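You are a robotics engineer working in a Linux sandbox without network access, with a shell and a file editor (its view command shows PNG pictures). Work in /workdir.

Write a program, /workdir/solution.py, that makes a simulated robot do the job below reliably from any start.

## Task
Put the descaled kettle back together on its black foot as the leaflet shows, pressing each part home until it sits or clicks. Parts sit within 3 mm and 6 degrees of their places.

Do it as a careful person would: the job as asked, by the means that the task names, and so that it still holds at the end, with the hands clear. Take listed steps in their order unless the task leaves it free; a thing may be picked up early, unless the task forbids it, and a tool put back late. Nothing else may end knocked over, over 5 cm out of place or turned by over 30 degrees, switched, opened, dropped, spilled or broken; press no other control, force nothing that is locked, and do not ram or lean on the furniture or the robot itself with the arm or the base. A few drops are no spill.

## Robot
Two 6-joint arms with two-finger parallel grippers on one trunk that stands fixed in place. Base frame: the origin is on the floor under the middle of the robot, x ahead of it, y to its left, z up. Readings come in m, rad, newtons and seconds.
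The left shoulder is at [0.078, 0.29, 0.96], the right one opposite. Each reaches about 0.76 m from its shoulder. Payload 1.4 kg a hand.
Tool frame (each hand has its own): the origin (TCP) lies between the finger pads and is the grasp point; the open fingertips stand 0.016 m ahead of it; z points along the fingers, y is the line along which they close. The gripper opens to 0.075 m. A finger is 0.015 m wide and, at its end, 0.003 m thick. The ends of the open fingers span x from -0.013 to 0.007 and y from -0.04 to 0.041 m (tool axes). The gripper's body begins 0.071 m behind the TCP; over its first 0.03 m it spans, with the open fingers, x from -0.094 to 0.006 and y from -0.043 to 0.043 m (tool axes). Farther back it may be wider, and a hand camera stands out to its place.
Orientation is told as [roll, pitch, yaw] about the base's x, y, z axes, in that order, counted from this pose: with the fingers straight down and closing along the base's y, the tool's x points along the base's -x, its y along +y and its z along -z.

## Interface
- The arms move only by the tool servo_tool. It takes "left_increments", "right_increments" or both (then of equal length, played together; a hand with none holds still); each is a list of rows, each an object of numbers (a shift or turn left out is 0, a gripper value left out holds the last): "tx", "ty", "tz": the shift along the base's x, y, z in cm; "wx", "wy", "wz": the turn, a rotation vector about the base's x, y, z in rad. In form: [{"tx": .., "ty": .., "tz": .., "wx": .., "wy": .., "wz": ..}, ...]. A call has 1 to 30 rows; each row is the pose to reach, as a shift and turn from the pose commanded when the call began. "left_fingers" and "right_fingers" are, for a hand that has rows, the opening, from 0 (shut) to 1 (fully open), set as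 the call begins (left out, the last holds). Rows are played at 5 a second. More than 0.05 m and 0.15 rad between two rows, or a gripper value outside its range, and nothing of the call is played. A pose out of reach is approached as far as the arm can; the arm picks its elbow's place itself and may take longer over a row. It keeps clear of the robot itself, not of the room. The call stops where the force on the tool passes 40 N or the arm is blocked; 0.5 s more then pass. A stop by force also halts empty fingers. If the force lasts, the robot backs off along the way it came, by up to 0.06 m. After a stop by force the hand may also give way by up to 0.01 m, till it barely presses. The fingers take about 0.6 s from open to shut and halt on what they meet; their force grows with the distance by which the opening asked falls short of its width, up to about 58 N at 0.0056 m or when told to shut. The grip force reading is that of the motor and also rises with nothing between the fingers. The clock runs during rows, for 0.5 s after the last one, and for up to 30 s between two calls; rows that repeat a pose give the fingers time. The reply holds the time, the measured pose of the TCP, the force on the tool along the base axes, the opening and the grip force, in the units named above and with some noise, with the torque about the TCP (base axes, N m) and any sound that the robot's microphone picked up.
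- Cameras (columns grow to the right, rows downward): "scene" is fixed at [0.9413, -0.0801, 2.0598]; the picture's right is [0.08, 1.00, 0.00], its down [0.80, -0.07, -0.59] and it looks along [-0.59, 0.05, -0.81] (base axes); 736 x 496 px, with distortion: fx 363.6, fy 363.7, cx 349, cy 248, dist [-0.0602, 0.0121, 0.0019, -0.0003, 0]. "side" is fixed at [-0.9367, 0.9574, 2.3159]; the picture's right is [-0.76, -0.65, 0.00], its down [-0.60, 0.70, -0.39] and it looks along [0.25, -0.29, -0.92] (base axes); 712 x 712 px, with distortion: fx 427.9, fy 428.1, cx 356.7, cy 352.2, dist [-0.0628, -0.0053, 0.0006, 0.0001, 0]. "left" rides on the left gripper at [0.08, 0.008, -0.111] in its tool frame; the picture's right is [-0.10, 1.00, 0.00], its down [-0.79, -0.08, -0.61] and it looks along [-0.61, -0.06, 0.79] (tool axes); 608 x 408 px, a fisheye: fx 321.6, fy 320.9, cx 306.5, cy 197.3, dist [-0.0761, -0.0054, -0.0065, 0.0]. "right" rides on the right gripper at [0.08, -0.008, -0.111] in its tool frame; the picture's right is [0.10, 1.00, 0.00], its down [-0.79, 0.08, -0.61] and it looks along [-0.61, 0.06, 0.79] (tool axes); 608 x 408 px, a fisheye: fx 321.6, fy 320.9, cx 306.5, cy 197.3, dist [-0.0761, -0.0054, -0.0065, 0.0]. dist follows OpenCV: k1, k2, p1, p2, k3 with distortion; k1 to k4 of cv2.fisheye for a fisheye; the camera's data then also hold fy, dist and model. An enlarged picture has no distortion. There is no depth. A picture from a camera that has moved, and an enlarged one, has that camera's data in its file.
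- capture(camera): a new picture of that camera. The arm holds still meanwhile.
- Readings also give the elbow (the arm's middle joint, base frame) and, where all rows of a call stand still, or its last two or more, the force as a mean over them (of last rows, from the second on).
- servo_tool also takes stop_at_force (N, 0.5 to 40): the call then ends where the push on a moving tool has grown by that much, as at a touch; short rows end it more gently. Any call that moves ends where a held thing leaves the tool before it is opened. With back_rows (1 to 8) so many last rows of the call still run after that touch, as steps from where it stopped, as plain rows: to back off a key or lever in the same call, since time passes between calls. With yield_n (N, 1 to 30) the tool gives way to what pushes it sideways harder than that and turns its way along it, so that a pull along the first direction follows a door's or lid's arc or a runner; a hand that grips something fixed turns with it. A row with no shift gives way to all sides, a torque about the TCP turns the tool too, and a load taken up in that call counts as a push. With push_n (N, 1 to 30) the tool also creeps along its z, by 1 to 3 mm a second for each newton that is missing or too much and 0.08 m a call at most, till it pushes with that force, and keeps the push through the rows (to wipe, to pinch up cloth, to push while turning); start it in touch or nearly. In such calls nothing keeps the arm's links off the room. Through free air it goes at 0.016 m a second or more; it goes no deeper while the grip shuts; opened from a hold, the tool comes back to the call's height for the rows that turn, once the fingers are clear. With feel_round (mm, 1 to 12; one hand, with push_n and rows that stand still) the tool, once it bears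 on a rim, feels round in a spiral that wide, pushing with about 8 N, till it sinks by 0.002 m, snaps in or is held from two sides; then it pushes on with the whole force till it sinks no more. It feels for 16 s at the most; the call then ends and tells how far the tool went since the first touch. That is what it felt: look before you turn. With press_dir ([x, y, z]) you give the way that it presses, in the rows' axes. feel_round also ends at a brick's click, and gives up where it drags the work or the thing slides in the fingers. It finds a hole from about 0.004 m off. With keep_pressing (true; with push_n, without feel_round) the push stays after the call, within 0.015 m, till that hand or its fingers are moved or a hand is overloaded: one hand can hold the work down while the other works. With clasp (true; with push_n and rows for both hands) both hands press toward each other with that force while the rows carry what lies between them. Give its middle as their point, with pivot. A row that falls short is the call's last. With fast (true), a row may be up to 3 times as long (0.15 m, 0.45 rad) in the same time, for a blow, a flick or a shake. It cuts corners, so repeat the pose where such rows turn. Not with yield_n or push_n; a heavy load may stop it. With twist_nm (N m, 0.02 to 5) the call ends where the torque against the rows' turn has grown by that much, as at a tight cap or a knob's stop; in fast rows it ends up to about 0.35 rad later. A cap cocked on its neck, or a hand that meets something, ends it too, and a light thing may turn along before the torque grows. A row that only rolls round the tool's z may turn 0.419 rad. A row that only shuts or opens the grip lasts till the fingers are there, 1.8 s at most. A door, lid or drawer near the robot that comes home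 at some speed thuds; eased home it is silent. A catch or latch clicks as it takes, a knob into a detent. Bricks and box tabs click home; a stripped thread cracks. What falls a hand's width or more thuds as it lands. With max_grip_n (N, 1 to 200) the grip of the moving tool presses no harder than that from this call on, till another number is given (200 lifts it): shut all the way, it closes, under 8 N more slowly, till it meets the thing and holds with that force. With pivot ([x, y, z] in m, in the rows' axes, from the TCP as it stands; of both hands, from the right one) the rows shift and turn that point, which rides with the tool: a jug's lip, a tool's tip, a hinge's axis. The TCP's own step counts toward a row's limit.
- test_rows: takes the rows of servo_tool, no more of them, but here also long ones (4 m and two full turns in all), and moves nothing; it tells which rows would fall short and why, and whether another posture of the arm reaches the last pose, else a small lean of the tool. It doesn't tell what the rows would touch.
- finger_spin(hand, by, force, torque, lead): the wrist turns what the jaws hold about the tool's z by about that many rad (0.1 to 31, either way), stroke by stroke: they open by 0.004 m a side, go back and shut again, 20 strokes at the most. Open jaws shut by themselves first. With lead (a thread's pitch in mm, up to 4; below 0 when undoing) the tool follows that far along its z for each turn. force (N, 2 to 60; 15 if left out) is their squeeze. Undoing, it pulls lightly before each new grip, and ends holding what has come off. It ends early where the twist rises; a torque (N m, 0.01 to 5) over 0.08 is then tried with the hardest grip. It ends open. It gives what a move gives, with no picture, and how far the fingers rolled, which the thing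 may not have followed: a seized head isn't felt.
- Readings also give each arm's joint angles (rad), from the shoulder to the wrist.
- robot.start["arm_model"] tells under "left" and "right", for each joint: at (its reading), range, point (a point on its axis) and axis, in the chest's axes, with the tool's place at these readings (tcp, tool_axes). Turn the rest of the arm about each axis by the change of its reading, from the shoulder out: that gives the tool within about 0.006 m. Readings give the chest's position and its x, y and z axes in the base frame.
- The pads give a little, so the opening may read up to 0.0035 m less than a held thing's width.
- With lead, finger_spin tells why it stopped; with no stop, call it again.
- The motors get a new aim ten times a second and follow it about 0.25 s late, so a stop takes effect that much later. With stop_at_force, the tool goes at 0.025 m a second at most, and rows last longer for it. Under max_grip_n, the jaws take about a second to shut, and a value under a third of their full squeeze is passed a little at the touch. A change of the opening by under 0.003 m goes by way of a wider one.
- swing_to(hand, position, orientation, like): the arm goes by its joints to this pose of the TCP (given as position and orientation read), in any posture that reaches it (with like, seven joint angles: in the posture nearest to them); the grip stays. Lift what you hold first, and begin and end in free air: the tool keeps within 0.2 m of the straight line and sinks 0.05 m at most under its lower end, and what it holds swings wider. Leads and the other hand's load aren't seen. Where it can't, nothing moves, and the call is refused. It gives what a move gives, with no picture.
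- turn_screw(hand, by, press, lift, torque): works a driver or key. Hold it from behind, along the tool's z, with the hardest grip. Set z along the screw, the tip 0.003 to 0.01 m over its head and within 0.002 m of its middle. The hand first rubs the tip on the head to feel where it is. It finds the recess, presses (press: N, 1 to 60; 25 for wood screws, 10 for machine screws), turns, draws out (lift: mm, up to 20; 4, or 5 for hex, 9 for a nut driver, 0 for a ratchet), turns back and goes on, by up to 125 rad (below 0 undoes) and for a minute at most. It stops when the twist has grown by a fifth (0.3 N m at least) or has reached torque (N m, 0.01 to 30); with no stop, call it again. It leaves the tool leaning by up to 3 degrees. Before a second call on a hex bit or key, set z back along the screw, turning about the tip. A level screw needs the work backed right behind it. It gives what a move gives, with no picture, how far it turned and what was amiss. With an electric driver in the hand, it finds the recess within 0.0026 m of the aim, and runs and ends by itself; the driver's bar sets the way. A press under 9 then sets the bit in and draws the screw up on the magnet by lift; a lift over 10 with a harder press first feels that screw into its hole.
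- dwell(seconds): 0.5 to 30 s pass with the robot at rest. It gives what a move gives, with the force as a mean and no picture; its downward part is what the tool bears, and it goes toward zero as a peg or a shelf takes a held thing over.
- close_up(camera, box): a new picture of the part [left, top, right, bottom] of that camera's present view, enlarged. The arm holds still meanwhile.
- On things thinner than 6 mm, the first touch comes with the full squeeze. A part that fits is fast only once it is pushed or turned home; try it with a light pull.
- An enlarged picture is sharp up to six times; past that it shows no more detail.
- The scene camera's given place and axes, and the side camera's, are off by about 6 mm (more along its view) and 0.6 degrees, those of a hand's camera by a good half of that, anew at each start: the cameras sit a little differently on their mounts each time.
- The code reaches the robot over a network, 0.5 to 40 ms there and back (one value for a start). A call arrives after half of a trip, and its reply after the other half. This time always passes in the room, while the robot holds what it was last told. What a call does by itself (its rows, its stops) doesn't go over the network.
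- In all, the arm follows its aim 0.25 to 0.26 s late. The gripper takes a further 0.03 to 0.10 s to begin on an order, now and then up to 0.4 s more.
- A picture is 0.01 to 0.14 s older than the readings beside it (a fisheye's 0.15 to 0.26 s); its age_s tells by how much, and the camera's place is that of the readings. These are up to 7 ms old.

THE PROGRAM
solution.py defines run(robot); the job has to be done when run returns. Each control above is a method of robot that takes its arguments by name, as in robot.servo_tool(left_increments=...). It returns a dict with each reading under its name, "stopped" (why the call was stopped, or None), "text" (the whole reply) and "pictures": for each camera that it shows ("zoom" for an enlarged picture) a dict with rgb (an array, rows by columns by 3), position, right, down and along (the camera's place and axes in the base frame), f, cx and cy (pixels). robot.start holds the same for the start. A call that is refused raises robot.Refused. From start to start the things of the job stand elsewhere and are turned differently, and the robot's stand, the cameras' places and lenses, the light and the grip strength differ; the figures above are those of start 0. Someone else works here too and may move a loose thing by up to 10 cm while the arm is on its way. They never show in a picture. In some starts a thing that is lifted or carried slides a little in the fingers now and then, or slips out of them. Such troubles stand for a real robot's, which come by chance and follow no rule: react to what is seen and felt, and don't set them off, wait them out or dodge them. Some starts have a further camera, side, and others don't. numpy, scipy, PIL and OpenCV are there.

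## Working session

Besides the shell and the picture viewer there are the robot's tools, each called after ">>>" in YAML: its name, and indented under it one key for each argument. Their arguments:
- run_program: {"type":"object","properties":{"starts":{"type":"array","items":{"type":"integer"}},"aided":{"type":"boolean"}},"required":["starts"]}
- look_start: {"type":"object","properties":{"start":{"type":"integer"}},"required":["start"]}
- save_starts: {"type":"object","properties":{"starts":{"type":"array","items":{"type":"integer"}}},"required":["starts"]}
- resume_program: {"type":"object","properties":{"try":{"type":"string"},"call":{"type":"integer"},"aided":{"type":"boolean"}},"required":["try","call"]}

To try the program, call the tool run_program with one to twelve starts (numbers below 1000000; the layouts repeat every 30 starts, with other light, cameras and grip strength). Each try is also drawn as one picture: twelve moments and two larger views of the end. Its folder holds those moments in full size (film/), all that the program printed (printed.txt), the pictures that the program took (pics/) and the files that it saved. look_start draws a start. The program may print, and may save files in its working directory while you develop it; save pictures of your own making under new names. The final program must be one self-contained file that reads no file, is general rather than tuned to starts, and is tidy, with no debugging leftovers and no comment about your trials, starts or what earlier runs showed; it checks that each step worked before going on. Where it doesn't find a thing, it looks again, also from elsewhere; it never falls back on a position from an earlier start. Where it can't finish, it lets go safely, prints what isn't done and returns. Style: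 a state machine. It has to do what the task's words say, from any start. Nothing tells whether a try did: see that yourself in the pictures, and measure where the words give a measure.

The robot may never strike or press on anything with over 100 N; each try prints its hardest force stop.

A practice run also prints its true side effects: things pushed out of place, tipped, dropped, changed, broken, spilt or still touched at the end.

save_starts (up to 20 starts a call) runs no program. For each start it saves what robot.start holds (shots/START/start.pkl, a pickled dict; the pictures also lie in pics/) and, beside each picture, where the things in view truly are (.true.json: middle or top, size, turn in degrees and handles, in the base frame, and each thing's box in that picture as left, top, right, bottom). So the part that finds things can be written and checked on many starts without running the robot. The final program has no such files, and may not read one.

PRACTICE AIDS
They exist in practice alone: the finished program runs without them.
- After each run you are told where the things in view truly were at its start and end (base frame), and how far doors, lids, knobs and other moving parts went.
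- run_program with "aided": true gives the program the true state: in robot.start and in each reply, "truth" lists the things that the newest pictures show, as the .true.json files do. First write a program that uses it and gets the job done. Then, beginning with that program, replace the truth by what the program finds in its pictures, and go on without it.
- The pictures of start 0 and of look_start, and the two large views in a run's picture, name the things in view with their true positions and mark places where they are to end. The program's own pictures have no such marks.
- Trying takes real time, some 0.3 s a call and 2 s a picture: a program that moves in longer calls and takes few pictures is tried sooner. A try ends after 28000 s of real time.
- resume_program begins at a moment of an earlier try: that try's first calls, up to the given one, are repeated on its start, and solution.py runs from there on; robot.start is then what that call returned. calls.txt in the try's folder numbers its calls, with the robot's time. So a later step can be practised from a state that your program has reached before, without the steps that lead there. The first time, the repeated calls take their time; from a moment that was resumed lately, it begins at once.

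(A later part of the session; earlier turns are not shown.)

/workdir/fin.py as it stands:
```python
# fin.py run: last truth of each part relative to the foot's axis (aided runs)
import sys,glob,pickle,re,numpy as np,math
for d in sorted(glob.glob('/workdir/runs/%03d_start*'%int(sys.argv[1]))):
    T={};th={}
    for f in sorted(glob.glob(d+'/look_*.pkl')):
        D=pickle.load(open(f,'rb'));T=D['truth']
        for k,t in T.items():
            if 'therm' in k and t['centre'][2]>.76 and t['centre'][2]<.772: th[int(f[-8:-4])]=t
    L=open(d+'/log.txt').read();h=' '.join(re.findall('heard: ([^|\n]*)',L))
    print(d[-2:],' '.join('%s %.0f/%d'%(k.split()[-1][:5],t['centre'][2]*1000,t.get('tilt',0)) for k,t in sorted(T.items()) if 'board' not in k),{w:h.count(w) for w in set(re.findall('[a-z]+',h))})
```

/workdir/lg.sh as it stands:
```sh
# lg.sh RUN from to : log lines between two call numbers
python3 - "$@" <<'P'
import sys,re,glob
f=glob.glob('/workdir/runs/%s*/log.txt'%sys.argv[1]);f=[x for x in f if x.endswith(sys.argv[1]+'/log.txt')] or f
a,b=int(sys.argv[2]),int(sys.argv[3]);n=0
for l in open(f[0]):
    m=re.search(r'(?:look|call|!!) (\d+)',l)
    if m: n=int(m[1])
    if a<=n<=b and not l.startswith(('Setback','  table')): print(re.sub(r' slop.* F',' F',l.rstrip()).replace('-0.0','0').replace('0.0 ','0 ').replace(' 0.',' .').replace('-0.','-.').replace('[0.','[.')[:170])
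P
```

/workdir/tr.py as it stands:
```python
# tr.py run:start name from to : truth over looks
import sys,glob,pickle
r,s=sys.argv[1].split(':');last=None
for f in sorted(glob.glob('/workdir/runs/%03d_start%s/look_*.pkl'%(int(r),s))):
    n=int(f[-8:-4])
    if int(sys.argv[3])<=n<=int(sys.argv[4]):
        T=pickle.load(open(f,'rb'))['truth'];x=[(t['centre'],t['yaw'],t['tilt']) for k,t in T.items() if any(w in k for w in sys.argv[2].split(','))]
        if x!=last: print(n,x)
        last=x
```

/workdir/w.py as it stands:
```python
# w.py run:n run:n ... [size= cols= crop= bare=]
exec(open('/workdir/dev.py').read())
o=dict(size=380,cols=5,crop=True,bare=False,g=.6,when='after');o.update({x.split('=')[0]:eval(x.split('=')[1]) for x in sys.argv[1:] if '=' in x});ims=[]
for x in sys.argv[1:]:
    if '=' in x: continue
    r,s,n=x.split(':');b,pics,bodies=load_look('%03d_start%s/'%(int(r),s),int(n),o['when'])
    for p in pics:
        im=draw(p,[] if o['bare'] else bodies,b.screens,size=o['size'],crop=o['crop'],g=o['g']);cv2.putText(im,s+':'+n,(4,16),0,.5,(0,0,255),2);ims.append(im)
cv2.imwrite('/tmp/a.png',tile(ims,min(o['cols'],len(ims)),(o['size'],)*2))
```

>>> run_program:
  starts: [18,30,31,32,33,34,35,36,37,38,39]
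  aided: true

```text
start 18: the program ran to its end; ended at 2036 s after 1017 calls; force stops 0; side effects: none; picture: runs/028_start18/film.png
truly, at the start (base frame, m): kettle foot middle [0.308, 0.051, 0.765], turned 145.0 degrees; control block middle [0.249, -0.428, 0.754], turned 32.0 degrees; heating plate middle [0.482, 0.415, 0.761], turned 82.0 degrees; seal ring middle [0.329, 0.429, 0.757], turned -12.0 degrees; limescale filter middle [0.478, 0.007, 0.744], turned 21.0 degrees; steam pipe middle [0.438, -0.215, 0.783], turned -90.0 degrees; water gauge middle [0.418, -0.275, 0.796], turned -90.0 degrees; thermostat middle [0.506, -0.493, 0.749], turned 72.0 degrees; steel jug middle [0.588, 0.224, 0.809], turned -67.0 degrees; kettle handle middle [0.469, -0.157, 0.757], turned 29.0 degrees; switch block middle [0.302, -0.269, 0.758], turned 50.0 degrees; pilot lens middle [0.589, -0.245, 0.749], turned 0.0 degrees; rocker cap middle [0.346, -0.113, 0.748], turned -33.0 degrees; dished lid middle [0.498, -0.37, 0.763], turned -90.0 degrees; lid knob middle [0.319, -0.202, 0.758], turned 122.0 degrees; teakettle parts board middle [0.416, 0.3, 0.744], turned -91.0 degrees
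truly, at the end (base frame, m): kettle foot middle [0.39, -0.001, 0.765], turned 67.0 degrees; heating plate middle [0.382, -0.021, 0.79], turned 32.0 degrees; seal ring middle [0.383, -0.02, 0.789], turned -34.0 degrees; limescale filter middle [0.368, -0.053, 0.864], turned 68.0 degrees; steam pipe middle [0.396, 0.015, 0.856], turned 22.0 degrees; water gauge middle [0.447, -0.048, 0.843], turned -113.0 degrees; steel jug middle [0.401, -0.003, 0.84], turned 68.0 degrees; kettle handle middle [0.414, 0.056, 0.841], turned 68.0 degrees; switch block middle [0.414, 0.058, 0.902], turned 69.0 degrees; pilot lens middle [0.41, 0.046, 0.914], turned -58.0 degrees; rocker cap middle [0.418, 0.067, 0.913], turned -111.0 degrees; dished lid middle [0.381, -0.021, 0.91], turned -70.0 degrees; lid knob middle [0.381, -0.021, 0.922], turned -165.0 degrees; teakettle parts board middle [0.416, 0.3, 0.744], turned -91.0 degrees; teakettle parts board middle [0.413, -0.315, 0.762], turned -90.0 degrees
!! 314 the rocker cap is not where it was thought to be < choose check_table check_table
!! 408 the pilot lens is not where it was thought to be < choose check_table check_table
!! 574 the right arm was stopped: stopped in row 8 (right hand): the held thing left the tool; the commanded pose is now the measured one < put_in bri
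!! 690 the rocker cap has slid in the fingers < take take _see_held _check_hold
!! 697 the rocker cap has slid in the fingers < put_in bring _see _check_hold
!! 751 the pilot lens is not where it was thought to be < take take _see_lying
!! 764 the pilot lens is not where it was thought to be < take take _see_lying
!! 773 the pilot lens is not where it was thought to be < take take _see_around _see_lying
!! 789 the pilot lens is not where it was thought to be < take take _see_lying
!! 802 the pilot lens lies otherwise than was thought < take take _check_place
!! 805 the pilot lens is not where it was thought to be < choose check_table check_table
!! 818 the pilot lens is not where it was thought to be < take take _see_lying
!! 827 the pilot lens is not where it was thought to be < take take _see_around _see_lying
!! 841 the pilot lens is not where it was thought to be < take take _see_lying
The kettle is together.

start 30: the program ran to its end; ended at 1608 s after 850 calls; force stops 0; side effects: none; picture: runs/028_start30/film.png
truly, at the start (base frame, m): kettle foot middle [0.555, -0.026, 0.765], turned 176.0 degrees; control block middle [0.483, -0.515, 0.747], turned -151.0 degrees; heating plate middle [0.398, -0.021, 0.753], turned -92.0 degrees; seal ring middle [0.426, 0.431, 0.756], turned -108.0 degrees; limescale filter middle [0.4, -0.543, 0.744], turned 139.0 degrees; steam pipe middle [0.538, -0.215, 0.783], turned -90.0 degrees; water gauge middle [0.518, -0.275, 0.796], turned -90.0 degrees; thermostat middle [0.342, -0.428, 0.749], turned 129.0 degrees; thermostat middle [0.532, -0.415, 0.757], turned 121.0 degrees; steel jug middle [0.467, 0.225, 0.81], turned 32.0 degrees; kettle handle middle [0.357, -0.234, 0.761], turned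 -138.0 degrees; switch block middle [0.472, -0.249, 0.758], turned -153.0 degrees; rocker cap middle [0.568, -0.458, 0.748], turned -52.0 degrees; dished lid middle [0.613, -0.326, 0.763], turned -177.0 degrees; lid knob middle [0.524, -0.129, 0.75], turned -39.0 degrees; teakettle parts board middle [0.513, -0.315, 0.762], turned -90.0 degrees
truly, at the end (base frame, m): kettle foot middle [0.398, 0.002, 0.765], turned 69.0 degrees; heating plate middle [0.39, -0.019, 0.79], turned -84.0 degrees; seal ring middle [0.39, -0.018, 0.789], turned -167.0 degrees; limescale filter middle [0.377, -0.051, 0.864], turned 69.0 degrees; steam pipe middle [0.404, 0.018, 0.856], turned -21.0 degrees; water gauge middle [0.455, -0.043, 0.843], turned -112.0 degrees; steel jug middle [0.409, 0.0, 0.84], turned 69.0 degrees; kettle handle middle [0.42, 0.059, 0.841], turned 69.0 degrees; switch block middle [0.42, 0.061, 0.902], turned 69.0 degrees; pilot lens middle [0.416, 0.049, 0.914], turned 142.0 degrees; rocker cap middle [0.424, 0.07, 0.913], turned 70.0 degrees; dished lid middle [0.39, -0.018, 0.91], turned -136.0 degrees; lid knob middle [0.39, -0.018, 0.922], turned -36.0 degrees
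!! 817 the knob has slid in the fingers < put_in bring _see _check_hold
The kettle is together.

start 31: the program ran to its end; ended at 2586 s after 1359 calls; force stops 0; side effects: none; picture: runs/028_start31/film.png
truly, at the start (base frame, m): kettle foot middle [0.625, -0.005, 0.765], turned -14.0 degrees; control block middle [0.432, -0.536, 0.747], turned -137.0 degrees; heating plate middle [0.406, 0.11, 0.758], turned 2.0 degrees; seal ring middle [0.379, 0.323, 0.757], turned -168.0 degrees; limescale filter middle [0.396, -0.252, 0.752], turned 148.0 degrees; steam pipe middle [0.538, -0.215, 0.783], turned -90.0 degrees; water gauge middle [0.518, -0.275, 0.796], turned -90.0 degrees; thermostat middle [0.337, -0.323, 0.749], turned 97.0 degrees; thermostat middle [0.534, -0.127, 0.749], turned 149.0 degrees; steel jug middle [0.583, 0.401, 0.81], turned -5.0 degrees; kettle handle middle [0.623, -0.296, 0.761], turned 112.0 degrees; switch block middle [0.333, -0.424, 0.75], turned -136.0 degrees; pilot lens middle [0.355, -0.195, 0.757], turned -31.0 degrees; rocker cap middle [0.435, -0.266, 0.756], turned 38.0 degrees; dished lid middle [0.581, -0.427, 0.763], turned 103.0 degrees; lid knob middle [0.386, -0.15, 0.75], turned 86.0 degrees
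truly, at the end (base frame, m): kettle foot middle [0.405, 0.001, 0.765], turned 69.0 degrees; control block middle [0.396, -0.019, 0.759], turned -111.0 degrees; heating plate middle [0.397, -0.019, 0.79], turned 16.0 degrees; seal ring middle [0.398, -0.019, 0.789], turned 110.0 degrees; limescale filter middle [0.385, -0.053, 0.864], turned 69.0 degrees; water gauge middle [0.463, -0.044, 0.843], turned -111.0 degrees; steel jug middle [0.416, -0.001, 0.84], turned 69.0 degrees; kettle handle middle [0.426, 0.058, 0.841], turned 71.0 degrees; switch block middle [0.428, 0.06, 0.902], turned 70.0 degrees; pilot lens middle [0.423, 0.048, 0.914], turned 176.0 degrees; rocker cap middle [0.431, 0.069, 0.913], turned 68.0 degrees; dished lid middle [0.397, -0.019, 0.91], turned 162.0 degrees; lid knob middle [0.397, -0.019, 0.922], turned 55.0 degrees
!! 75 the left arm was stopped: stopped in row 7 (left hand): the held thing left the tool; the commanded pose is now the measured one < set_down set_
!! 804 the left arm is hindered by the other < press run <genexpr> _press <genexpr> _poke hover reach travel sweep follow follow _play
!! 844 the foot is not where it was thought to be < mend run <genexpr> _press _pinch _see see
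!! 892 the foot is not where it was thought to be < mend run <genexpr> _press _pinch _see see
!! 991 the rocker cap lies otherwise than was thought < take take _check_place
!! 1043 the rocker cap is not in its seat < press run _see
!! 1052 the rocker cap lies otherwise than was thought < take take _check_place
!! 1084 the rocker cap has slid in the fingers < put_in put_in _enter _line_up _see _check_hold
!! 1174 the pilot lens does not go in < put_in put_in _enter
!! 1248 the lid is not where it was thought to be < take take
Not done: a catch that does not click.

start 32: the program ran to its end; ended at 1830 s after 917 calls; force stops 0; side effects: none; picture: runs/028_start32/film.png
truly, at the start (base frame, m): kettle foot middle [0.451, 0.025, 0.765], turned -30.0 degrees; control block middle [0.52, -0.451, 0.747], turned 2.0 degrees; heating plate middle [0.295, 0.196, 0.761], turned -110.0 degrees; seal ring middle [0.317, 0.481, 0.754], turned 106.0 degrees; limescale filter middle [0.321, 0.033, 0.744], turned 110.0 degrees; steam pipe middle [0.438, -0.165, 0.783], turned -90.0 degrees; water gauge middle [0.418, -0.225, 0.796], turned -90.0 degrees; thermostat middle [0.464, -0.112, 0.749], turned 165.0 degrees; thermostat middle [0.236, -0.212, 0.749], turned -168.0 degrees; steel jug middle [0.546, 0.414, 0.811], turned -131.0 degrees; kettle handle middle [0.277, -0.065, 0.753], turned 164.0 degrees; switch block middle [0.383, -0.102, 0.75], turned -96.0 degrees; pilot lens middle [0.22, -0.311, 0.749], turned 92.0 degrees; rocker cap middle [0.511, -0.121, 0.748], turned 5.0 degrees; dished lid middle [0.361, -0.411, 0.762], turned -7.0 degrees; lid knob middle [0.57, -0.154, 0.758], turned -111.0 degrees
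truly, at the end (base frame, m): kettle foot middle [0.382, -0.003, 0.765], turned 67.0 degrees; control block middle [0.374, -0.023, 0.759], turned 68.0 degrees; heating plate middle [0.374, -0.022, 0.79], turned 134.0 degrees; seal ring middle [0.374, -0.023, 0.789], turned 47.0 degrees; limescale filter middle [0.361, -0.055, 0.864], turned 67.0 degrees; water gauge middle [0.439, -0.049, 0.843], turned -124.0 degrees; thermostat middle [0.361, -0.017, 0.767], turned -171.0 degrees; thermostat middle [0.387, -0.028, 0.767], turned 101.0 degrees; steel jug middle [0.393, -0.005, 0.84], turned 68.0 degrees; kettle handle middle [0.406, 0.054, 0.841], turned 68.0 degrees; switch block middle [0.407, 0.056, 0.902], turned 68.0 degrees; pilot lens middle [0.402, 0.044, 0.914], turned 9.0 degrees; rocker cap middle [0.41, 0.064, 0.914], turned 67.0 degrees; dished lid middle [0.374, -0.022, 0.909], turned 119.0 degrees; lid knob middle [0.374, -0.022, 0.921], turned -91.0 degrees; teakettle parts board middle [0.413, -0.265, 0.762], turned -90.0 degrees
!! 132 the right arm was stopped: stopped in row 21 (right hand): the held thing left the tool; the commanded pose is now the measured one < set_down 
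!! 324 the heating plate has slid in the fingers < put_in bring _see _check_hold
!! 386 the seal ring has slid in the fingers < put_in put_in _enter _line_up _see _check_hold
!! 705 the rocker cap is not where it was thought to be < take take _see_around _see_lying
!! 762 the pilot lens lies otherwise than was thought < take take _check_place
!! 776 the pilot lens has slid in the fingers < take take _see_held _check_hold
The kettle is together.

start 33: the program ran to its end; ended at 1801 s after 978 calls; force stops 0; side effects: none; picture: runs/028_start33/film.png
truly, at the start (base frame, m): kettle foot middle [0.487, -0.122, 0.765], turned -30.0 degrees; control block middle [0.364, -0.48, 0.755], turned 176.0 degrees; heating plate middle [0.368, 0.115, 0.761], turned 109.0 degrees; seal ring middle [0.415, 0.376, 0.756], turned 121.0 degrees; limescale filter middle [0.644, -0.081, 0.744], turned -161.0 degrees; steam pipe middle [0.488, -0.265, 0.783], turned -90.0 degrees; water gauge middle [0.468, -0.325, 0.796], turned -90.0 degrees; thermostat middle [0.554, -0.324, 0.757], turned 114.0 degrees; thermostat middle [0.288, -0.422, 0.749], turned -144.0 degrees; steel jug middle [0.628, 0.33, 0.81], turned 27.0 degrees; kettle handle middle [0.313, -0.134, 0.753], turned 91.0 degrees; switch block middle [0.449, 0.002, 0.75], turned 2.0 degrees; pilot lens middle [0.631, -0.268, 0.749], turned 141.0 degrees; rocker cap middle [0.429, -0.506, 0.748], turned -88.0 degrees; dished lid middle [0.568, -0.454, 0.763], turned 95.0 degrees; lid knob middle [0.321, -0.22, 0.755], turned -4.0 degrees
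truly, at the end (base frame, m): kettle foot middle [0.381, 0.003, 0.765], turned 71.0 degrees; control block middle [0.374, -0.017, 0.759], turned -109.0 degrees; heating plate middle [0.374, -0.016, 0.79], turned -106.0 degrees; seal ring middle [0.374, -0.016, 0.789], turned 77.0 degrees; limescale filter middle [0.363, -0.051, 0.864], turned 71.0 degrees; water gauge middle [0.44, -0.039, 0.843], turned -79.0 degrees; steel jug middle [0.392, 0.002, 0.84], turned 71.0 degrees; kettle handle middle [0.4, 0.062, 0.841], turned 71.0 degrees; switch block middle [0.401, 0.064, 0.902], turned 72.0 degrees; pilot lens middle [0.397, 0.051, 0.914], turned 1.0 degrees; rocker cap middle [0.404, 0.072, 0.914], turned 72.0 degrees; dished lid middle [0.373, -0.017, 0.91], turned 153.0 degrees; lid knob middle [0.373, -0.017, 0.922], turned -54.0 degrees; teakettle parts board middle [0.463, -0.365, 0.762], turned -90.0 degrees
!! 392 the jug has slid in the fingers < put_in bring _see _check_hold
!! 836 the pilot lens does not go in < put_in put_in _enter
The kettle is together.

start 34: the program ran to its end; ended at 1729 s after 912 calls; force stops 0; side effects: none; picture: runs/028_start34/film.png
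truly, at the start (base frame, m): kettle foot middle [0.489, -0.081, 0.765], turned 91.0 degrees; control block middle [0.301, -0.467, 0.755], turned 58.0 degrees; heating plate middle [0.391, 0.128, 0.761], turned -37.0 degrees; seal ring middle [0.483, 0.34, 0.757], turned 29.0 degrees; limescale filter middle [0.441, -0.459, 0.752], turned -112.0 degrees; steam pipe middle [0.488, -0.265, 0.783], turned -90.0 degrees; water gauge middle [0.468, -0.325, 0.796], turned -90.0 degrees; thermostat middle [0.326, -0.246, 0.757], turned -127.0 degrees; thermostat middle [0.385, -0.463, 0.757], turned -117.0 degrees; steel jug middle [0.58, 0.138, 0.81], turned 70.0 degrees; kettle handle middle [0.454, -0.381, 0.761], turned 107.0 degrees; switch block middle [0.552, -0.202, 0.75], turned 75.0 degrees; pilot lens middle [0.443, -0.533, 0.749], turned 105.0 degrees; rocker cap middle [0.622, -0.331, 0.756], turned 93.0 degrees; dished lid middle [0.572, -0.504, 0.763], turned 101.0 degrees; lid knob middle [0.356, -0.002, 0.75], turned 127.0 degrees
truly, at the end (base frame, m): kettle foot middle [0.371, 0.007, 0.765], turned 66.0 degrees; control block middle [0.362, -0.013, 0.759], turned 66.0 degrees; heating plate middle [0.362, -0.013, 0.79], turned 107.0 degrees; seal ring middle [0.363, -0.013, 0.789], turned -19.0 degrees; limescale filter middle [0.348, -0.045, 0.864], turned 66.0 degrees; water gauge middle [0.426, -0.042, 0.843], turned -116.0 degrees; steel jug middle [0.382, 0.004, 0.84], turned 65.0 degrees; kettle handle middle [0.397, 0.063, 0.841], turned 65.0 degrees; switch block middle [0.398, 0.065, 0.902], turned 65.0 degrees; pilot lens middle [0.392, 0.053, 0.914], turned 96.0 degrees; rocker cap middle [0.402, 0.073, 0.913], turned 66.0 degrees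; dished lid middle [0.362, -0.013, 0.91], turned -176.0 degrees; lid knob middle [0.362, -0.013, 0.922], turned 142.0 degrees; teakettle parts board middle [0.463, -0.365, 0.762], turned -90.0 degrees
!! 766 the pilot lens does not go in < put_in put_in _enter
The kettle is together.

start 35: the program ran to its end; ended at 1957 s after 1093 calls; force stops 0; side effects: none; picture: runs/028_start35/film.png
truly, at the start (base frame, m): kettle foot middle [0.458, -0.137, 0.765], turned 25.0 degrees; control block middle [0.342, -0.462, 0.752], turned -173.0 degrees; heating plate middle [0.391, 0.087, 0.761], turned -81.0 degrees; seal ring middle [0.411, 0.29, 0.757], turned -142.0 degrees; limescale filter middle [0.611, -0.15, 0.744], turned -68.0 degrees; steam pipe middle [0.538, -0.315, 0.783], turned -90.0 degrees; water gauge middle [0.518, -0.375, 0.796], turned -90.0 degrees; thermostat middle [0.67, -0.295, 0.757], turned -148.0 degrees; thermostat middle [0.368, -0.251, 0.749], turned -46.0 degrees; steel jug middle [0.596, 0.321, 0.81], turned 76.0 degrees; kettle handle middle [0.583, 0.028, 0.758], turned 27.0 degrees; switch block middle [0.528, -0.259, 0.75], turned -160.0 degrees; rocker cap middle [0.408, -0.412, 0.756], turned 9.0 degrees; dished lid middle [0.609, -0.517, 0.763], turned 104.0 degrees; lid knob middle [0.463, -0.542, 0.758], turned -54.0 degrees; teakettle parts board middle [0.519, 0.196, 0.744], turned -91.0 degrees
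truly, at the end (base frame, m): kettle foot middle [0.407, -0.031, 0.765], turned 63.0 degrees; control block middle [0.397, -0.051, 0.759], turned -117.0 degrees; heating plate middle [0.398, -0.051, 0.79], turned 89.0 degrees; seal ring middle [0.397, -0.051, 0.789], turned -159.0 degrees; limescale filter middle [0.381, -0.082, 0.864], turned 63.0 degrees; steam pipe middle [0.415, -0.016, 0.856], turned -27.0 degrees; water gauge middle [0.459, -0.082, 0.843], turned -102.0 degrees; steel jug middle [0.418, -0.034, 0.84], turned 63.0 degrees; kettle handle middle [0.435, 0.024, 0.841], turned 63.0 degrees; switch block middle [0.436, 0.026, 0.902], turned 64.0 degrees; rocker cap middle [0.44, 0.034, 0.913], turned 64.0 degrees; dished lid middle [0.609, -0.517, 0.763], turned 104.0 degrees; lid knob middle [0.463, -0.542, 0.758], turned -54.0 degrees
!! 86 the foot lies otherwise than was thought < take take _check_place
!! 179 the first thermostat lies otherwise than was thought < take take _check_place
!! 185 the first thermostat is not where it was thought to be < choose check_table check_table
!! 211 the first thermostat lies otherwise than was thought < take take _check_place
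!! 217 the first thermostat is not where it was thought to be < choose check_table check_table
!! 244 the first thermostat lies otherwise than was thought < take take _check_place
!! 250 the first thermostat is not where it was thought to be < choose check_table check_table
!! 276 the first thermostat lies otherwise than was thought < take take _check_place
!! 304 the first thermostat has slid in the fingers < put_in bring _see _check_hold
!! 903 the rocker cap has slid in the fingers < put_in put_in _enter _line_up _see _check_hold
!! 945 the pilot lens lies otherwise than was thought < take take _check_place
!! 951 the pilot lens can be neither taken nor shoved < nudge nudge
!! 964 the pilot lens is not where it was thought to be < take take _see_around _see_lying
!! 987 the pilot lens lies otherwise than was thought < take take _check_place
Not done: pilot lens, lid, knob.

start 36: the program ran to its end; ended at 2258 s after 1129 calls; force stops 0; side effects: none; picture: runs/028_start36/film.png
truly, at the start (base frame, m): kettle foot middle [0.598, -0.028, 0.765], turned 1.0 degrees; control block middle [0.498, -0.343, 0.755], turned 176.0 degrees; heating plate middle [0.402, 0.067, 0.753], turned 12.0 degrees; seal ring middle [0.397, 0.428, 0.755], turned 55.0 degrees; limescale filter middle [0.33, -0.367, 0.748], turned -22.0 degrees; steam pipe middle [0.538, -0.215, 0.783], turned -90.0 degrees; water gauge middle [0.518, -0.275, 0.796], turned -90.0 degrees; thermostat middle [0.422, -0.063, 0.749], turned -145.0 degrees; thermostat middle [0.331, -0.211, 0.749], turned -85.0 degrees; steel jug middle [0.632, 0.277, 0.81], turned 8.0 degrees; kettle handle middle [0.496, -0.194, 0.763], turned -19.0 degrees; switch block middle [0.385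, -0.379, 0.758], turned -95.0 degrees; pilot lens middle [0.397, -0.471, 0.749], turned -33.0 degrees; rocker cap middle [0.364, -0.241, 0.756], turned -166.0 degrees; dished lid middle [0.598, -0.37, 0.763], turned -90.0 degrees; lid knob middle [0.496, -0.459, 0.756], turned -106.0 degrees
truly, at the end (base frame, m): kettle foot middle [0.393, 0.001, 0.765], turned 70.0 degrees; control block middle [0.385, -0.019, 0.759], turned -110.0 degrees; heating plate middle [0.385, -0.018, 0.79], turned -6.0 degrees; seal ring middle [0.385, -0.019, 0.789], turned 3.0 degrees; limescale filter middle [0.374, -0.053, 0.864], turned 70.0 degrees; steam pipe middle [0.398, 0.017, 0.856], turned -20.0 degrees; water gauge middle [0.451, -0.042, 0.843], turned -110.0 degrees; steel jug middle [0.404, -0.001, 0.84], turned 70.0 degrees; kettle handle middle [0.413, 0.059, 0.841], turned 71.0 degrees; switch block middle [0.414, 0.061, 0.902], turned 71.0 degrees; pilot lens middle [0.41, 0.049, 0.914], turned 6.0 degrees; rocker cap middle [0.417, 0.07, 0.913], turned -111.0 degrees; dished lid middle [0.385, -0.019, 0.91], turned -46.0 degrees; lid knob middle [0.385, -0.019, 0.922], turned 28.0 degrees
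!! 136 the control block lies otherwise than was thought < take take _check_place
!! 815 the rocker cap has slid in the fingers < put_in bring _see _check_hold
!! 877 the pilot lens has slid in the fingers < take take _see_held _check_hold
!! 881 the pilot lens has slid in the fingers < set_down set_down _see_held _check_hold
!! 887 the pilot lens has slid in the fingers < put_in bring _see _check_hold
!! 957 the foot is not where it was thought to be < mend run <genexpr> _press _pinch _see see
!! 1076 the knob lies otherwise than was thought < take take _check_place
The kettle is together.

start 37: the program ran to its end; ended at 1783 s after 934 calls; force stops 0; side effects: none; picture: runs/028_start37/film.png
truly, at the start (base frame, m): kettle foot middle [0.55, -0.022, 0.765], turned -8.0 degrees; control block middle [0.422, -0.517, 0.752], turned -76.0 degrees; heating plate middle [0.393, 0.113, 0.76], turned -91.0 degrees; seal ring middle [0.468, 0.245, 0.757], turned 168.0 degrees; limescale filter middle [0.481, -0.183, 0.744], turned 132.0 degrees; steam pipe middle [0.538, -0.265, 0.783], turned -90.0 degrees; water gauge middle [0.518, -0.325, 0.796], turned -90.0 degrees; thermostat middle [0.663, -0.378, 0.757], turned -123.0 degrees; thermostat middle [0.569, -0.299, 0.757], turned 161.0 degrees; steel jug middle [0.687, 0.165, 0.81], turned -28.0 degrees; kettle handle middle [0.546, -0.154, 0.753], turned 98.0 degrees; switch block middle [0.338, -0.404, 0.75], turned -112.0 degrees; pilot lens middle [0.486, -0.308, 0.757], turned 77.0 degrees; rocker cap middle [0.39, -0.439, 0.756], turned 25.0 degrees; dished lid middle [0.614, -0.52, 0.761], turned 167.0 degrees; lid knob middle [0.352, -0.154, 0.75], turned 26.0 degrees
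truly, at the end (base frame, m): kettle foot middle [0.396, 0.001, 0.765], turned 67.0 degrees; control block middle [0.387, -0.018, 0.759], turned -114.0 degrees; heating plate middle [0.387, -0.019, 0.79], turned -45.0 degrees; seal ring middle [0.388, -0.018, 0.789], turned 141.0 degrees; limescale filter middle [0.374, -0.051, 0.864], turned 67.0 degrees; steam pipe middle [0.402, 0.017, 0.856], turned -23.0 degrees; water gauge middle [0.452, -0.045, 0.843], turned -143.0 degrees; steel jug middle [0.406, -0.001, 0.84], turned 67.0 degrees; kettle handle middle [0.419, 0.058, 0.841], turned 65.0 degrees; switch block middle [0.42, 0.06, 0.902], turned 66.0 degrees; pilot lens middle [0.415, 0.048, 0.914], turned 173.0 degrees; rocker cap middle [0.424, 0.068, 0.913], turned 67.0 degrees; dished lid middle [0.387, -0.018, 0.909], turned -130.0 degrees; lid knob middle [0.387, -0.018, 0.921], turned -4.0 degrees
!! 111 the control block lies otherwise than was thought < take take _check_place
The kettle is together.

start 38: the program ran to its end; ended at 1899 s after 972 calls; force stops 0; side effects: none; picture: runs/028_start38/film.png
truly, at the start (base frame, m): kettle foot middle [0.395, -0.127, 0.765], turned 1.0 degrees; control block middle [0.451, -0.64, 0.747], turned -2.0 degrees; heating plate middle [0.386, 0.046, 0.761], turned 156.0 degrees; seal ring middle [0.518, 0.33, 0.756], turned 90.0 degrees; limescale filter middle [0.423, -0.378, 0.752], turned -120.0 degrees; steam pipe middle [0.538, -0.315, 0.783], turned -90.0 degrees; water gauge middle [0.518, -0.375, 0.796], turned -90.0 degrees; thermostat middle [0.579, -0.326, 0.757], turned 72.0 degrees; thermostat middle [0.553, -0.386, 0.757], turned 68.0 degrees; steel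 jug middle [0.607, 0.119, 0.81], turned 161.0 degrees; kettle handle middle [0.556, -0.241, 0.753], turned 145.0 degrees; switch block middle [0.369, -0.235, 0.75], turned -173.0 degrees; pilot lens middle [0.521, -0.106, 0.749], turned 18.0 degrees; rocker cap middle [0.378, -0.613, 0.748], turned 127.0 degrees; dished lid middle [0.616, -0.536, 0.763], turned 37.0 degrees; lid knob middle [0.447, -0.23, 0.75], turned 49.0 degrees
truly, at the end (base frame, m): kettle foot middle [0.405, -0.041, 0.765], turned 60.0 degrees; heating plate middle [0.395, -0.06, 0.79], turned 125.0 degrees; seal ring middle [0.395, -0.059, 0.789], turned 47.0 degrees; steam pipe middle [0.414, -0.026, 0.856], turned -44.0 degrees; water gauge middle [0.455, -0.094, 0.843], turned -120.0 degrees; steel jug middle [0.416, -0.044, 0.84], turned 60.0 degrees; kettle handle middle [0.436, 0.013, 0.841], turned 61.0 degrees; switch block middle [0.437, 0.015, 0.902], turned 60.0 degrees; pilot lens middle [0.43, 0.003, 0.914], turned -36.0 degrees; rocker cap middle [0.441, 0.022, 0.913], turned -121.0 degrees; dished lid middle [0.395, -0.059, 0.909], turned 85.0 degrees; lid knob middle [0.395, -0.059, 0.921], turned -1.0 degrees
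!! 539 the pilot lens is not where it was thought to be < choose check_table check_table
!! 734 the rocker cap has slid in the fingers < put_in put_in _enter _line_up _see _check_hold
!! 826 the pilot lens does not go in < put_in put_in _enter
The kettle is together.

start 39: the program ran to its end; ended at 1706 s after 913 calls; force stops 0; side effects: none; picture: runs/028_start39/film.png
truly, at the start (base frame, m): kettle foot middle [0.522, -0.033, 0.765], turned -121.0 degrees; control block middle [0.316, -0.443, 0.755], turned -90.0 degrees; heating plate middle [0.364, 0.177, 0.761], turned -175.0 degrees; seal ring middle [0.39, 0.445, 0.755], turned 131.0 degrees; limescale filter middle [0.333, -0.044, 0.744], turned 2.0 degrees; steam pipe middle [0.492, -0.217, 0.783], turned -92.0 degrees; water gauge middle [0.47, -0.277, 0.796], turned -92.0 degrees; thermostat middle [0.359, -0.332, 0.757], turned -61.0 degrees; thermostat middle [0.399, -0.122, 0.749], turned 61.0 degrees; steel jug middle [0.618, 0.366, 0.811], turned -178.0 degrees; kettle handle middle [0.388, 0.022, 0.753], turned -87.0 degrees; switch block middle [0.328, -0.106, 0.75], turned -118.0 degrees; rocker cap middle [0.593, -0.306, 0.756], turned 0.0 degrees; dished lid middle [0.516, -0.477, 0.761], turned 125.0 degrees; lid knob middle [0.623, -0.227, 0.758], turned 53.0 degrees; teakettle parts board middle [0.464, -0.316, 0.762], turned -92.0 degrees
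truly, at the end (base frame, m): kettle foot middle [0.392, 0.002, 0.765], turned 69.0 degrees; heating plate middle [0.384, -0.017, 0.79], turned 135.0 degrees; seal ring middle [0.384, -0.017, 0.789], turned 60.0 degrees; limescale filter middle [0.371, -0.051, 0.864], turned 69.0 degrees; water gauge middle [0.449, -0.043, 0.843], turned -127.0 degrees; steel jug middle [0.403, 0.0, 0.84], turned 69.0 degrees; kettle handle middle [0.414, 0.06, 0.841], turned 69.0 degrees; switch block middle [0.414, 0.061, 0.902], turned 68.0 degrees; pilot lens middle [0.41, 0.049, 0.914], turned -28.0 degrees; rocker cap middle [0.418, 0.07, 0.913], turned 69.0 degrees; dished lid middle [0.384, -0.018, 0.909], turned -146.0 degrees; lid knob middle [0.384, -0.018, 0.921], turned 92.0 degrees; teakettle parts board middle [0.464, -0.316, 0.762], turned -92.0 degrees; teakettle parts board middle [0.479, 0.28, 0.744], turned -99.0 degrees
!! 721 the rocker cap has slid in the fingers < put_in bring _see _check_hold
The kettle is together.
```

```bash
cd /workdir && python3 fin.py 28 | cut -c1-200; sh lg.sh 028_start35 930 1100 | cut -c1-140 | grep -v "RECOVER\|CHOOSE" | head -90; python3 tr.py 28:35 lens 900 1100 | awk '!s[$2$3$4$6]++'
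```

```text
18 tray 756/0 block 759/0 lid 910/0 plate 790/0 foot 765/0 handl 841/0 knob 922/0 filte 864/0 lens 914/0 cap 913/0 ring 789/0 pipe 856/0 jug 840/0 block 902/0 leafl 873/0 therm 767/0 gauge 843/0 {'sna
30 block 759/0 lid 910/0 plate 790/0 foot 765/0 handl 841/0 knob 922/0 filte 864/1 lens 914/0 cap 913/0 ring 789/0 pipe 856/0 jug 840/0 block 902/0 therm 767/0 gauge 843/0 {'snap': 10, 'pop': 1}
31 block 759/0 lid 910/0 plate 790/0 foot 765/0 handl 841/0 knob 922/0 filte 864/0 lens 914/0 cap 913/0 ring 789/0 pipe 856/0 jug 840/0 block 902/0 therm 767/0 gauge 843/0 {'snap': 10, 'pop': 2}
32 block 759/0 lid 909/0 plate 790/0 foot 765/0 handl 841/0 knob 921/0 filte 864/0 lens 914/0 cap 914/0 ring 789/0 pipe 856/0 jug 840/0 block 902/0 therm 767/0 gauge 843/0 {'snap': 9}
33 block 759/0 lid 910/0 plate 790/0 foot 765/0 handl 841/0 knob 922/0 filte 864/1 lens 914/0 cap 914/0 ring 789/0 pipe 856/0 jug 840/0 block 902/0 leafl 873/0 therm 767/0 gauge 843/0 {'snap': 9}
34 block 759/0 lid 910/0 plate 790/0 foot 765/0 handl 841/0 knob 922/0 filte 864/0 lens 914/0 cap 913/0 ring 789/0 pipe 856/0 jug 840/0 block 902/0 therm 767/0 gauge 843/0 {'snap': 9}
35 tray 756/0 block 759/0 lid 763/0 plate 790/0 foot 765/0 handl 841/0 knob 758/0 filte 864/1 lens 749/0 cap 913/0 ring 789/0 pipe 856/0 jug 840/0 block 902/0 leafl 873/0 therm 767/0 gauge 843/0 {'sna
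36 tray 756/0 block 759/0 lid 910/0 plate 790/0 foot 765/0 handl 841/0 knob 922/0 filte 864/0 lens 914/0 cap 913/0 ring 789/0 pipe 856/0 jug 840/0 block 902/0 leafl 873/0 therm 767/0 gauge 843/0 {'sna
37 block 759/0 lid 909/0 plate 790/0 foot 765/0 handl 841/0 knob 921/0 filte 864/1 lens 914/0 cap 913/0 ring 789/0 pipe 856/0 jug 840/0 block 902/0 therm 767/0 gauge 843/0 {'snap': 12, 'pop': 3}
38 block 759/0 lid 909/0 plate 790/0 foot 765/0 handl 841/0 knob 921/0 filte 864/0 lens 914/0 cap 913/0 ring 789/0 pipe 856/0 jug 840/0 block 902/0 therm 767/0 gauge 843/0 {'snap': 10, 'pop': 1}
39 block 759/0 lid 909/0 plate 790/0 foot 765/0 handl 841/0 knob 921/0 filte 864/1 lens 914/0 cap 913/0 ring 789/0 pipe 856/0 jug 840/0 block 902/0 leafl 873/0 therm 767/0 gauge 843/0 {'snap': 9}
  look 931 g0/4 .97 .61 .47 .52 free d [.3 -.2 .8] [0 1.9 .6] MISS [.3 .1 2.3] [-1.6 .9 .9] F 1.9
  look 931 g0/5 .97 .61 .47 .52 free d [.3 -.2 .8] [0 1.9 .6] MISS [.3 .1 2.3] [-1.6 .9 .9] F 1.9
   [934] heard: snap
  bear 7: Fz 6.6 short [-1.5 .7 -1.4]
  look 936 g0/4 .98 .69 .45 .52 free d [.4 -.1 -.7] [0 .8 .3] MISS [.4 .4 1.6] [-1.5 .8 .7] F -2.6
pilot lens r3.2[38/7 38/4] pinch [ .   .  14.3] pad [ 2.5  .  12. ] from [ .68 -.34  .74] to [.43 .01 .91] rise 16 call 941
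  look 945 g0/3 .00 .56 .50 .00 free d [0 0 .0] [0 0 .0] F 1.2
  look 945 g4/7 .32 .56 .49 .00 free d [-75.5 10.6 8.1] [0 0 9.0] F 1.2
  look 945 g8/11 .47 .56 .48 .00 free d [-70.7 -2.6 15.2] [-51.3 -83.9 -81.5] F 1.2
!! 945 the pilot lens lies otherwise than was thought < take take _check_place
!! 951 the pilot lens can be neither taken nor shoved < nudge nudge
  look 954 g0/2 .68 .71 .66 .00 free d [0 0 .0] [0 0 .0] F .2
  look 954 g0/3 .44 free d [.8 -.6 .0] [0 0 -.9] F .2
  look 954 g0/7 .44 free d [.8 -.6 .0] [0 0 -.9] F .2
  look 954 g0/11 .44 free d [.8 -.6 .0] [0 0 -.9] F .2
  look 957 g0/2 .79 .00 .00 .00 free d [0 0 .0] [0 0 .0] F -1.0
  look 957 g1/3 .33 free d [.1 -.6 .0] [0 0 -.9] F -1.0
  look 957 g5/7 .51 free d [-97.7 -38.3 -.1] [0 0 .0] F -1.0
  look 957 g7/11 .36 free d [-92.8 -49.1 -.5] [29.6 -100.6 13.3] F -1.0
  search pilot lens 2 .63 (array([ .68, -.34,  .74]), array([01,  .01,  1.  ])) call 957
pilot lens r3.1[37/7 38/4] pinch [ .   .  14.3] pad [-.  . 11.] from [ .68 -.34  .74] to [.43 .01 .91] rise 16 call 961
  look 963 g0/3 .00 .45 .49 .00 free d [0 0 .0] [0 0 .0] F 1.0
  look 963 g5/7 .32 .45 .48 .00 free d [-75.2 10.4 8.2] [0 0 9.0] F 1.0
  look 963 g10/11 .37 .45 .48 .00 free d [-67.1 -.8 14.7] [-37.0 -93.4 -79.0] F 1.0
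  look 964 g0/2 .00 free d [0 0 .0] [0 0 .0] F 1.0
  look 964 g6/7 .01 free d [6.9 -16.5 5.2] [-47.6 -92.2 -86.7] F 1.0
!! 964 the pilot lens is not where it was thought to be < take take _see_around _see_lying
  search pilot lens 1 .92 (array([ .68, -.34,  .74]), array([ .01, 08,  1.  ])) call 980
pilot lens r3.5[38/7 38/4] pinch [ .   .  14.3] pad [-.  . 11.] from [ .68 -.34  .74] to [.43 .01 .91] rise 16 call 984
  look 987 g0/3 .00 .54 .48 .00 free d [0 0 .0] [0 0 .0] F 1.3
  look 987 g6/7 .28 .54 .47 .00 free d [-76.0 11.0 8.0] [0 0 27.3] F 1.3
  look 987 g8/11 .47 .54 .47 .00 free d [-71.1 -.9 14.4] [-50.1 -89.7 -81.4] F 1.3
!! 987 the pilot lens lies otherwise than was thought < take take _check_place
!! 993 the pilot lens can be neither taken nor shoved < nudge nudge
  look 996 g0/2 .67 .70 .66 .00 free d [0 0 .0] [0 0 .0] F -1.2
  look 996 g0/3 .51 free d [.6 -1.1 0] [0 0 -.8] F -1.2
  look 996 g0/7 .51 free d [.6 -1.1 0] [0 0 -.8] F -1.2
  look 996 g0/11 .51 free d [.6 -1.1 0] [0 0 -.8] F -1.2
  look 999 g0/2 .77 .00 .00 .00 free d [0 0 .0] [0 0 .0] F -2.1
  look 999 g0/3 .30 free d [.1 -.8 .0] [0 0 -.4] F -2.1
  look 999 g6/7 .58 free d [77.3 -13.8 -8.2] [0 0 -18.0] F -2.1
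  look 999 g7/11 .83 free d [69.4 1.9 -14.3] [78.2 -52.1 -57.3] F -2.1
pilot lens r4.1[38/7 38/4] pinch [ .   .  14.3] pad [-.  . 11.] from [ .68 -.34  .74] to [.43 .01 .91] rise 16 call 1003
  look 1005 g0/3 .00 .50 .48 .00 free d [0 0 .0] [0 0 .0] F 2.2
  look 1005 g4/7 .31 .50 .46 .00 free d [-74.7 10.2 8.1] [0 0 18.0] F 2.2
  look 1005 g7/11 .58 .50 .47 .00 free d [-68.5 -2.0 14.2] [-49.5 -89.2 -85.6] F 2.2
!! 1005 the pilot lens lies otherwise than was thought < take take _check_place
!! 1011 the pilot lens can be neither taken nor shoved < nudge nudge
  look 1014 g0/2 .68 .72 .64 .00 free d [0 0 .0] [0 0 .0] F -.4
  look 1014 g0/3 .62 free d [.5 -.7 0] [0 0 -.9] F -.4
  look 1014 g0/7 .62 free d [.5 -.7 0] [0 0 -.9] F -.4
  look 1014 g0/11 .62 free d [.5 -.7 0] [0 0 -.9] F -.4
!! 1018 the pilot lens can be neither taken nor shoved < nudge nudge
  look 1022 g0/2 .68 .74 .65 .00 free d [0 0 .0] [0 0 .0] F 1.0
  look 1022 g0/3 .52 free d [-.2 .3 .0] [0 0 -.2] F 1.0
  look 1022 g3/7 .59 free d [76.9 -9.0 -8.0] [0 0 18.7] F 1.0
  look 1022 g3/11 .59 free d [76.9 -9.0 -8.0] [0 0 18.7] F 1.0
!! 1026 the pilot lens is not where it was thought to be < choose check_table check_table
  search pilot lens 1 .93 (array([ .68, -.34,  .74]), array([ .01, 09,  1.  ])) call 1041
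pilot lens r4.3[38/7 38/4] pinch [ .   .  14.3] pad [-.  . 11.] from [ .68 -.34  .74] to [.43 .01 .91] rise 16 call 1045
  look 1048 g0/3 .00 .56 .48 .00 free d [0 0 .0] [0 0 .0] F 1.4
  look 1048 g5/7 .26 .56 .47 .00 free d [-75.9 11.0 8.1] [0 0 36.2] F 1.4
  look 1048 g8/11 .50 .56 .47 .00 free d [-70 -.9 14.2] [-45.3 -90 -78.1] F 1.4
!! 1048 the pilot lens lies otherwise than was thought < take take _check_place
!! 1054 the pilot lens can be neither taken nor shoved < nudge nudge
  look 1057 g0/2 .67 .75 .65 .00 free d [0 0 .0] [0 0 .0] F -1.5
  look 1057 g0/3 .53 free d [.6 -.6 .0] [0 0 -1.0] F -1.5
  look 1057 g0/7 .53 free d [.6 -.6 .0] [0 0 -1.0] F -1.5
  look 1057 g0/11 .53 free d [.6 -.6 .0] [0 0 -1.0] F -1.5
!! 1061 the pilot lens can be neither taken nor shoved < nudge nudge
  look 1065 g0/2 .67 .73 .64 .00 free d [0 0 .0] [0 0 .0] F .2
  look 1065 g0/3 .45 free d [-.1 .1 .0] [0 0 -.5] F .2
  look 1065 g3/7 .60 free d [76.8 -9.0 -8.0] [0 0 19.1] F .2
  look 1065 g3/11 .60 free d [76.8 -9.0 -8.0] [0 0 19.1] F .2
!! 1069 the pilot lens can be neither taken nor shoved < nudge nudge
  search pilot lens 1 .90 (array([ .68, -.34,  .74]), array([ .  , 08,  1.  ])) call 1084
pilot lens r4.7[38/7 38/4] pinch [ .   .  14.3] pad [-.  . 11.] from [ .68 -.34  .74] to [.43 .01 .91] rise 16 call 1088
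  look 1091 g0/3 .00 .56 .48 .00 free d [0 0 .0] [0 0 .0] F .7
  look 1091 g3/7 .27 .55 .47 .00 free d [-76.0 11.0 8.1] [0 0 17.8] F .7
  look 1091 g9/11 .50 .56 .47 .00 free d [-71.0 -1.1 14.3] [-51.8 -88.7 -80.1] F .7
!! 1091 the pilot lens lies otherwise than was thought < take take _check_place
Not done: pilot lens, lid, knob.
902 [([0.68, -0.341, 0.749], 146.0, 0)]
```

```bash
cd /workdir && python3 w.py 28:35:945 28:35:964 28:35:999 28:35:179 crop=False size=480 cols=4 bare=True; sh lg.sh 028_start35 170 220 | cut -c1-140 | grep -v "RECOVER\|CHOOSE"
```

```text
  look 173 g0/3 .72 .92 .44 .00 free d [.7 -.4 .1] [-.1 -.2 .0] F 2.0
  look 177 g0/2 .55 free d [0 0 -.5] [1.5 9.0 .0] F 2.8
!! 179 the first thermostat lies otherwise than was thought < take take _check_place
!! 185 the first thermostat is not where it was thought to be < choose check_table check_table
  search first thermostat 1 .56 (array([ .67, -.3 ,  .75]), array([07, 01,  1.  ])) call 199
first thermostat r2.7[41/7 45/4] pinch [ .   .  15.5] pad [ .  . 11.] from [ .67 -.3   .75] to [ .38 05  .76] rise 16 call 203
  look 206 g0/3 .70 .89 .48 .00 free d [1.2 -.3 .1] [0 -1.6 .0] F .9
  look 209 g0/2 .48 free d [.5 0 -.6] [1.6 8.8 -.1] F 1.1
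  look 209 g2/7 .56 free d [-.3 .4 -1.7] [1.8 9.2 -2.0] F 1.1
!! 211 the first thermostat lies otherwise than was thought < take take _check_place
!! 217 the first thermostat is not where it was thought to be < choose check_table check_tableTraceback (most recent call last):
  File "/workdir/w.py", line 6, in <module>
    r,s,n=x.split(':');b,pics,bodies=load_look('%03d_start%s/'%(int(r),s),int(n),o['when'])
                                     ~~~~~~~~~^^^^^^^^^^^^^^^^^^^^^^^^^^^^^^^^^^^^^^^^^^^^^
  File "<string>", line 86, in load_look
FileNotFoundError: [Errno 2] No such file or directory: '/workdir/runs/028_start35//look_0179.pkl'
```

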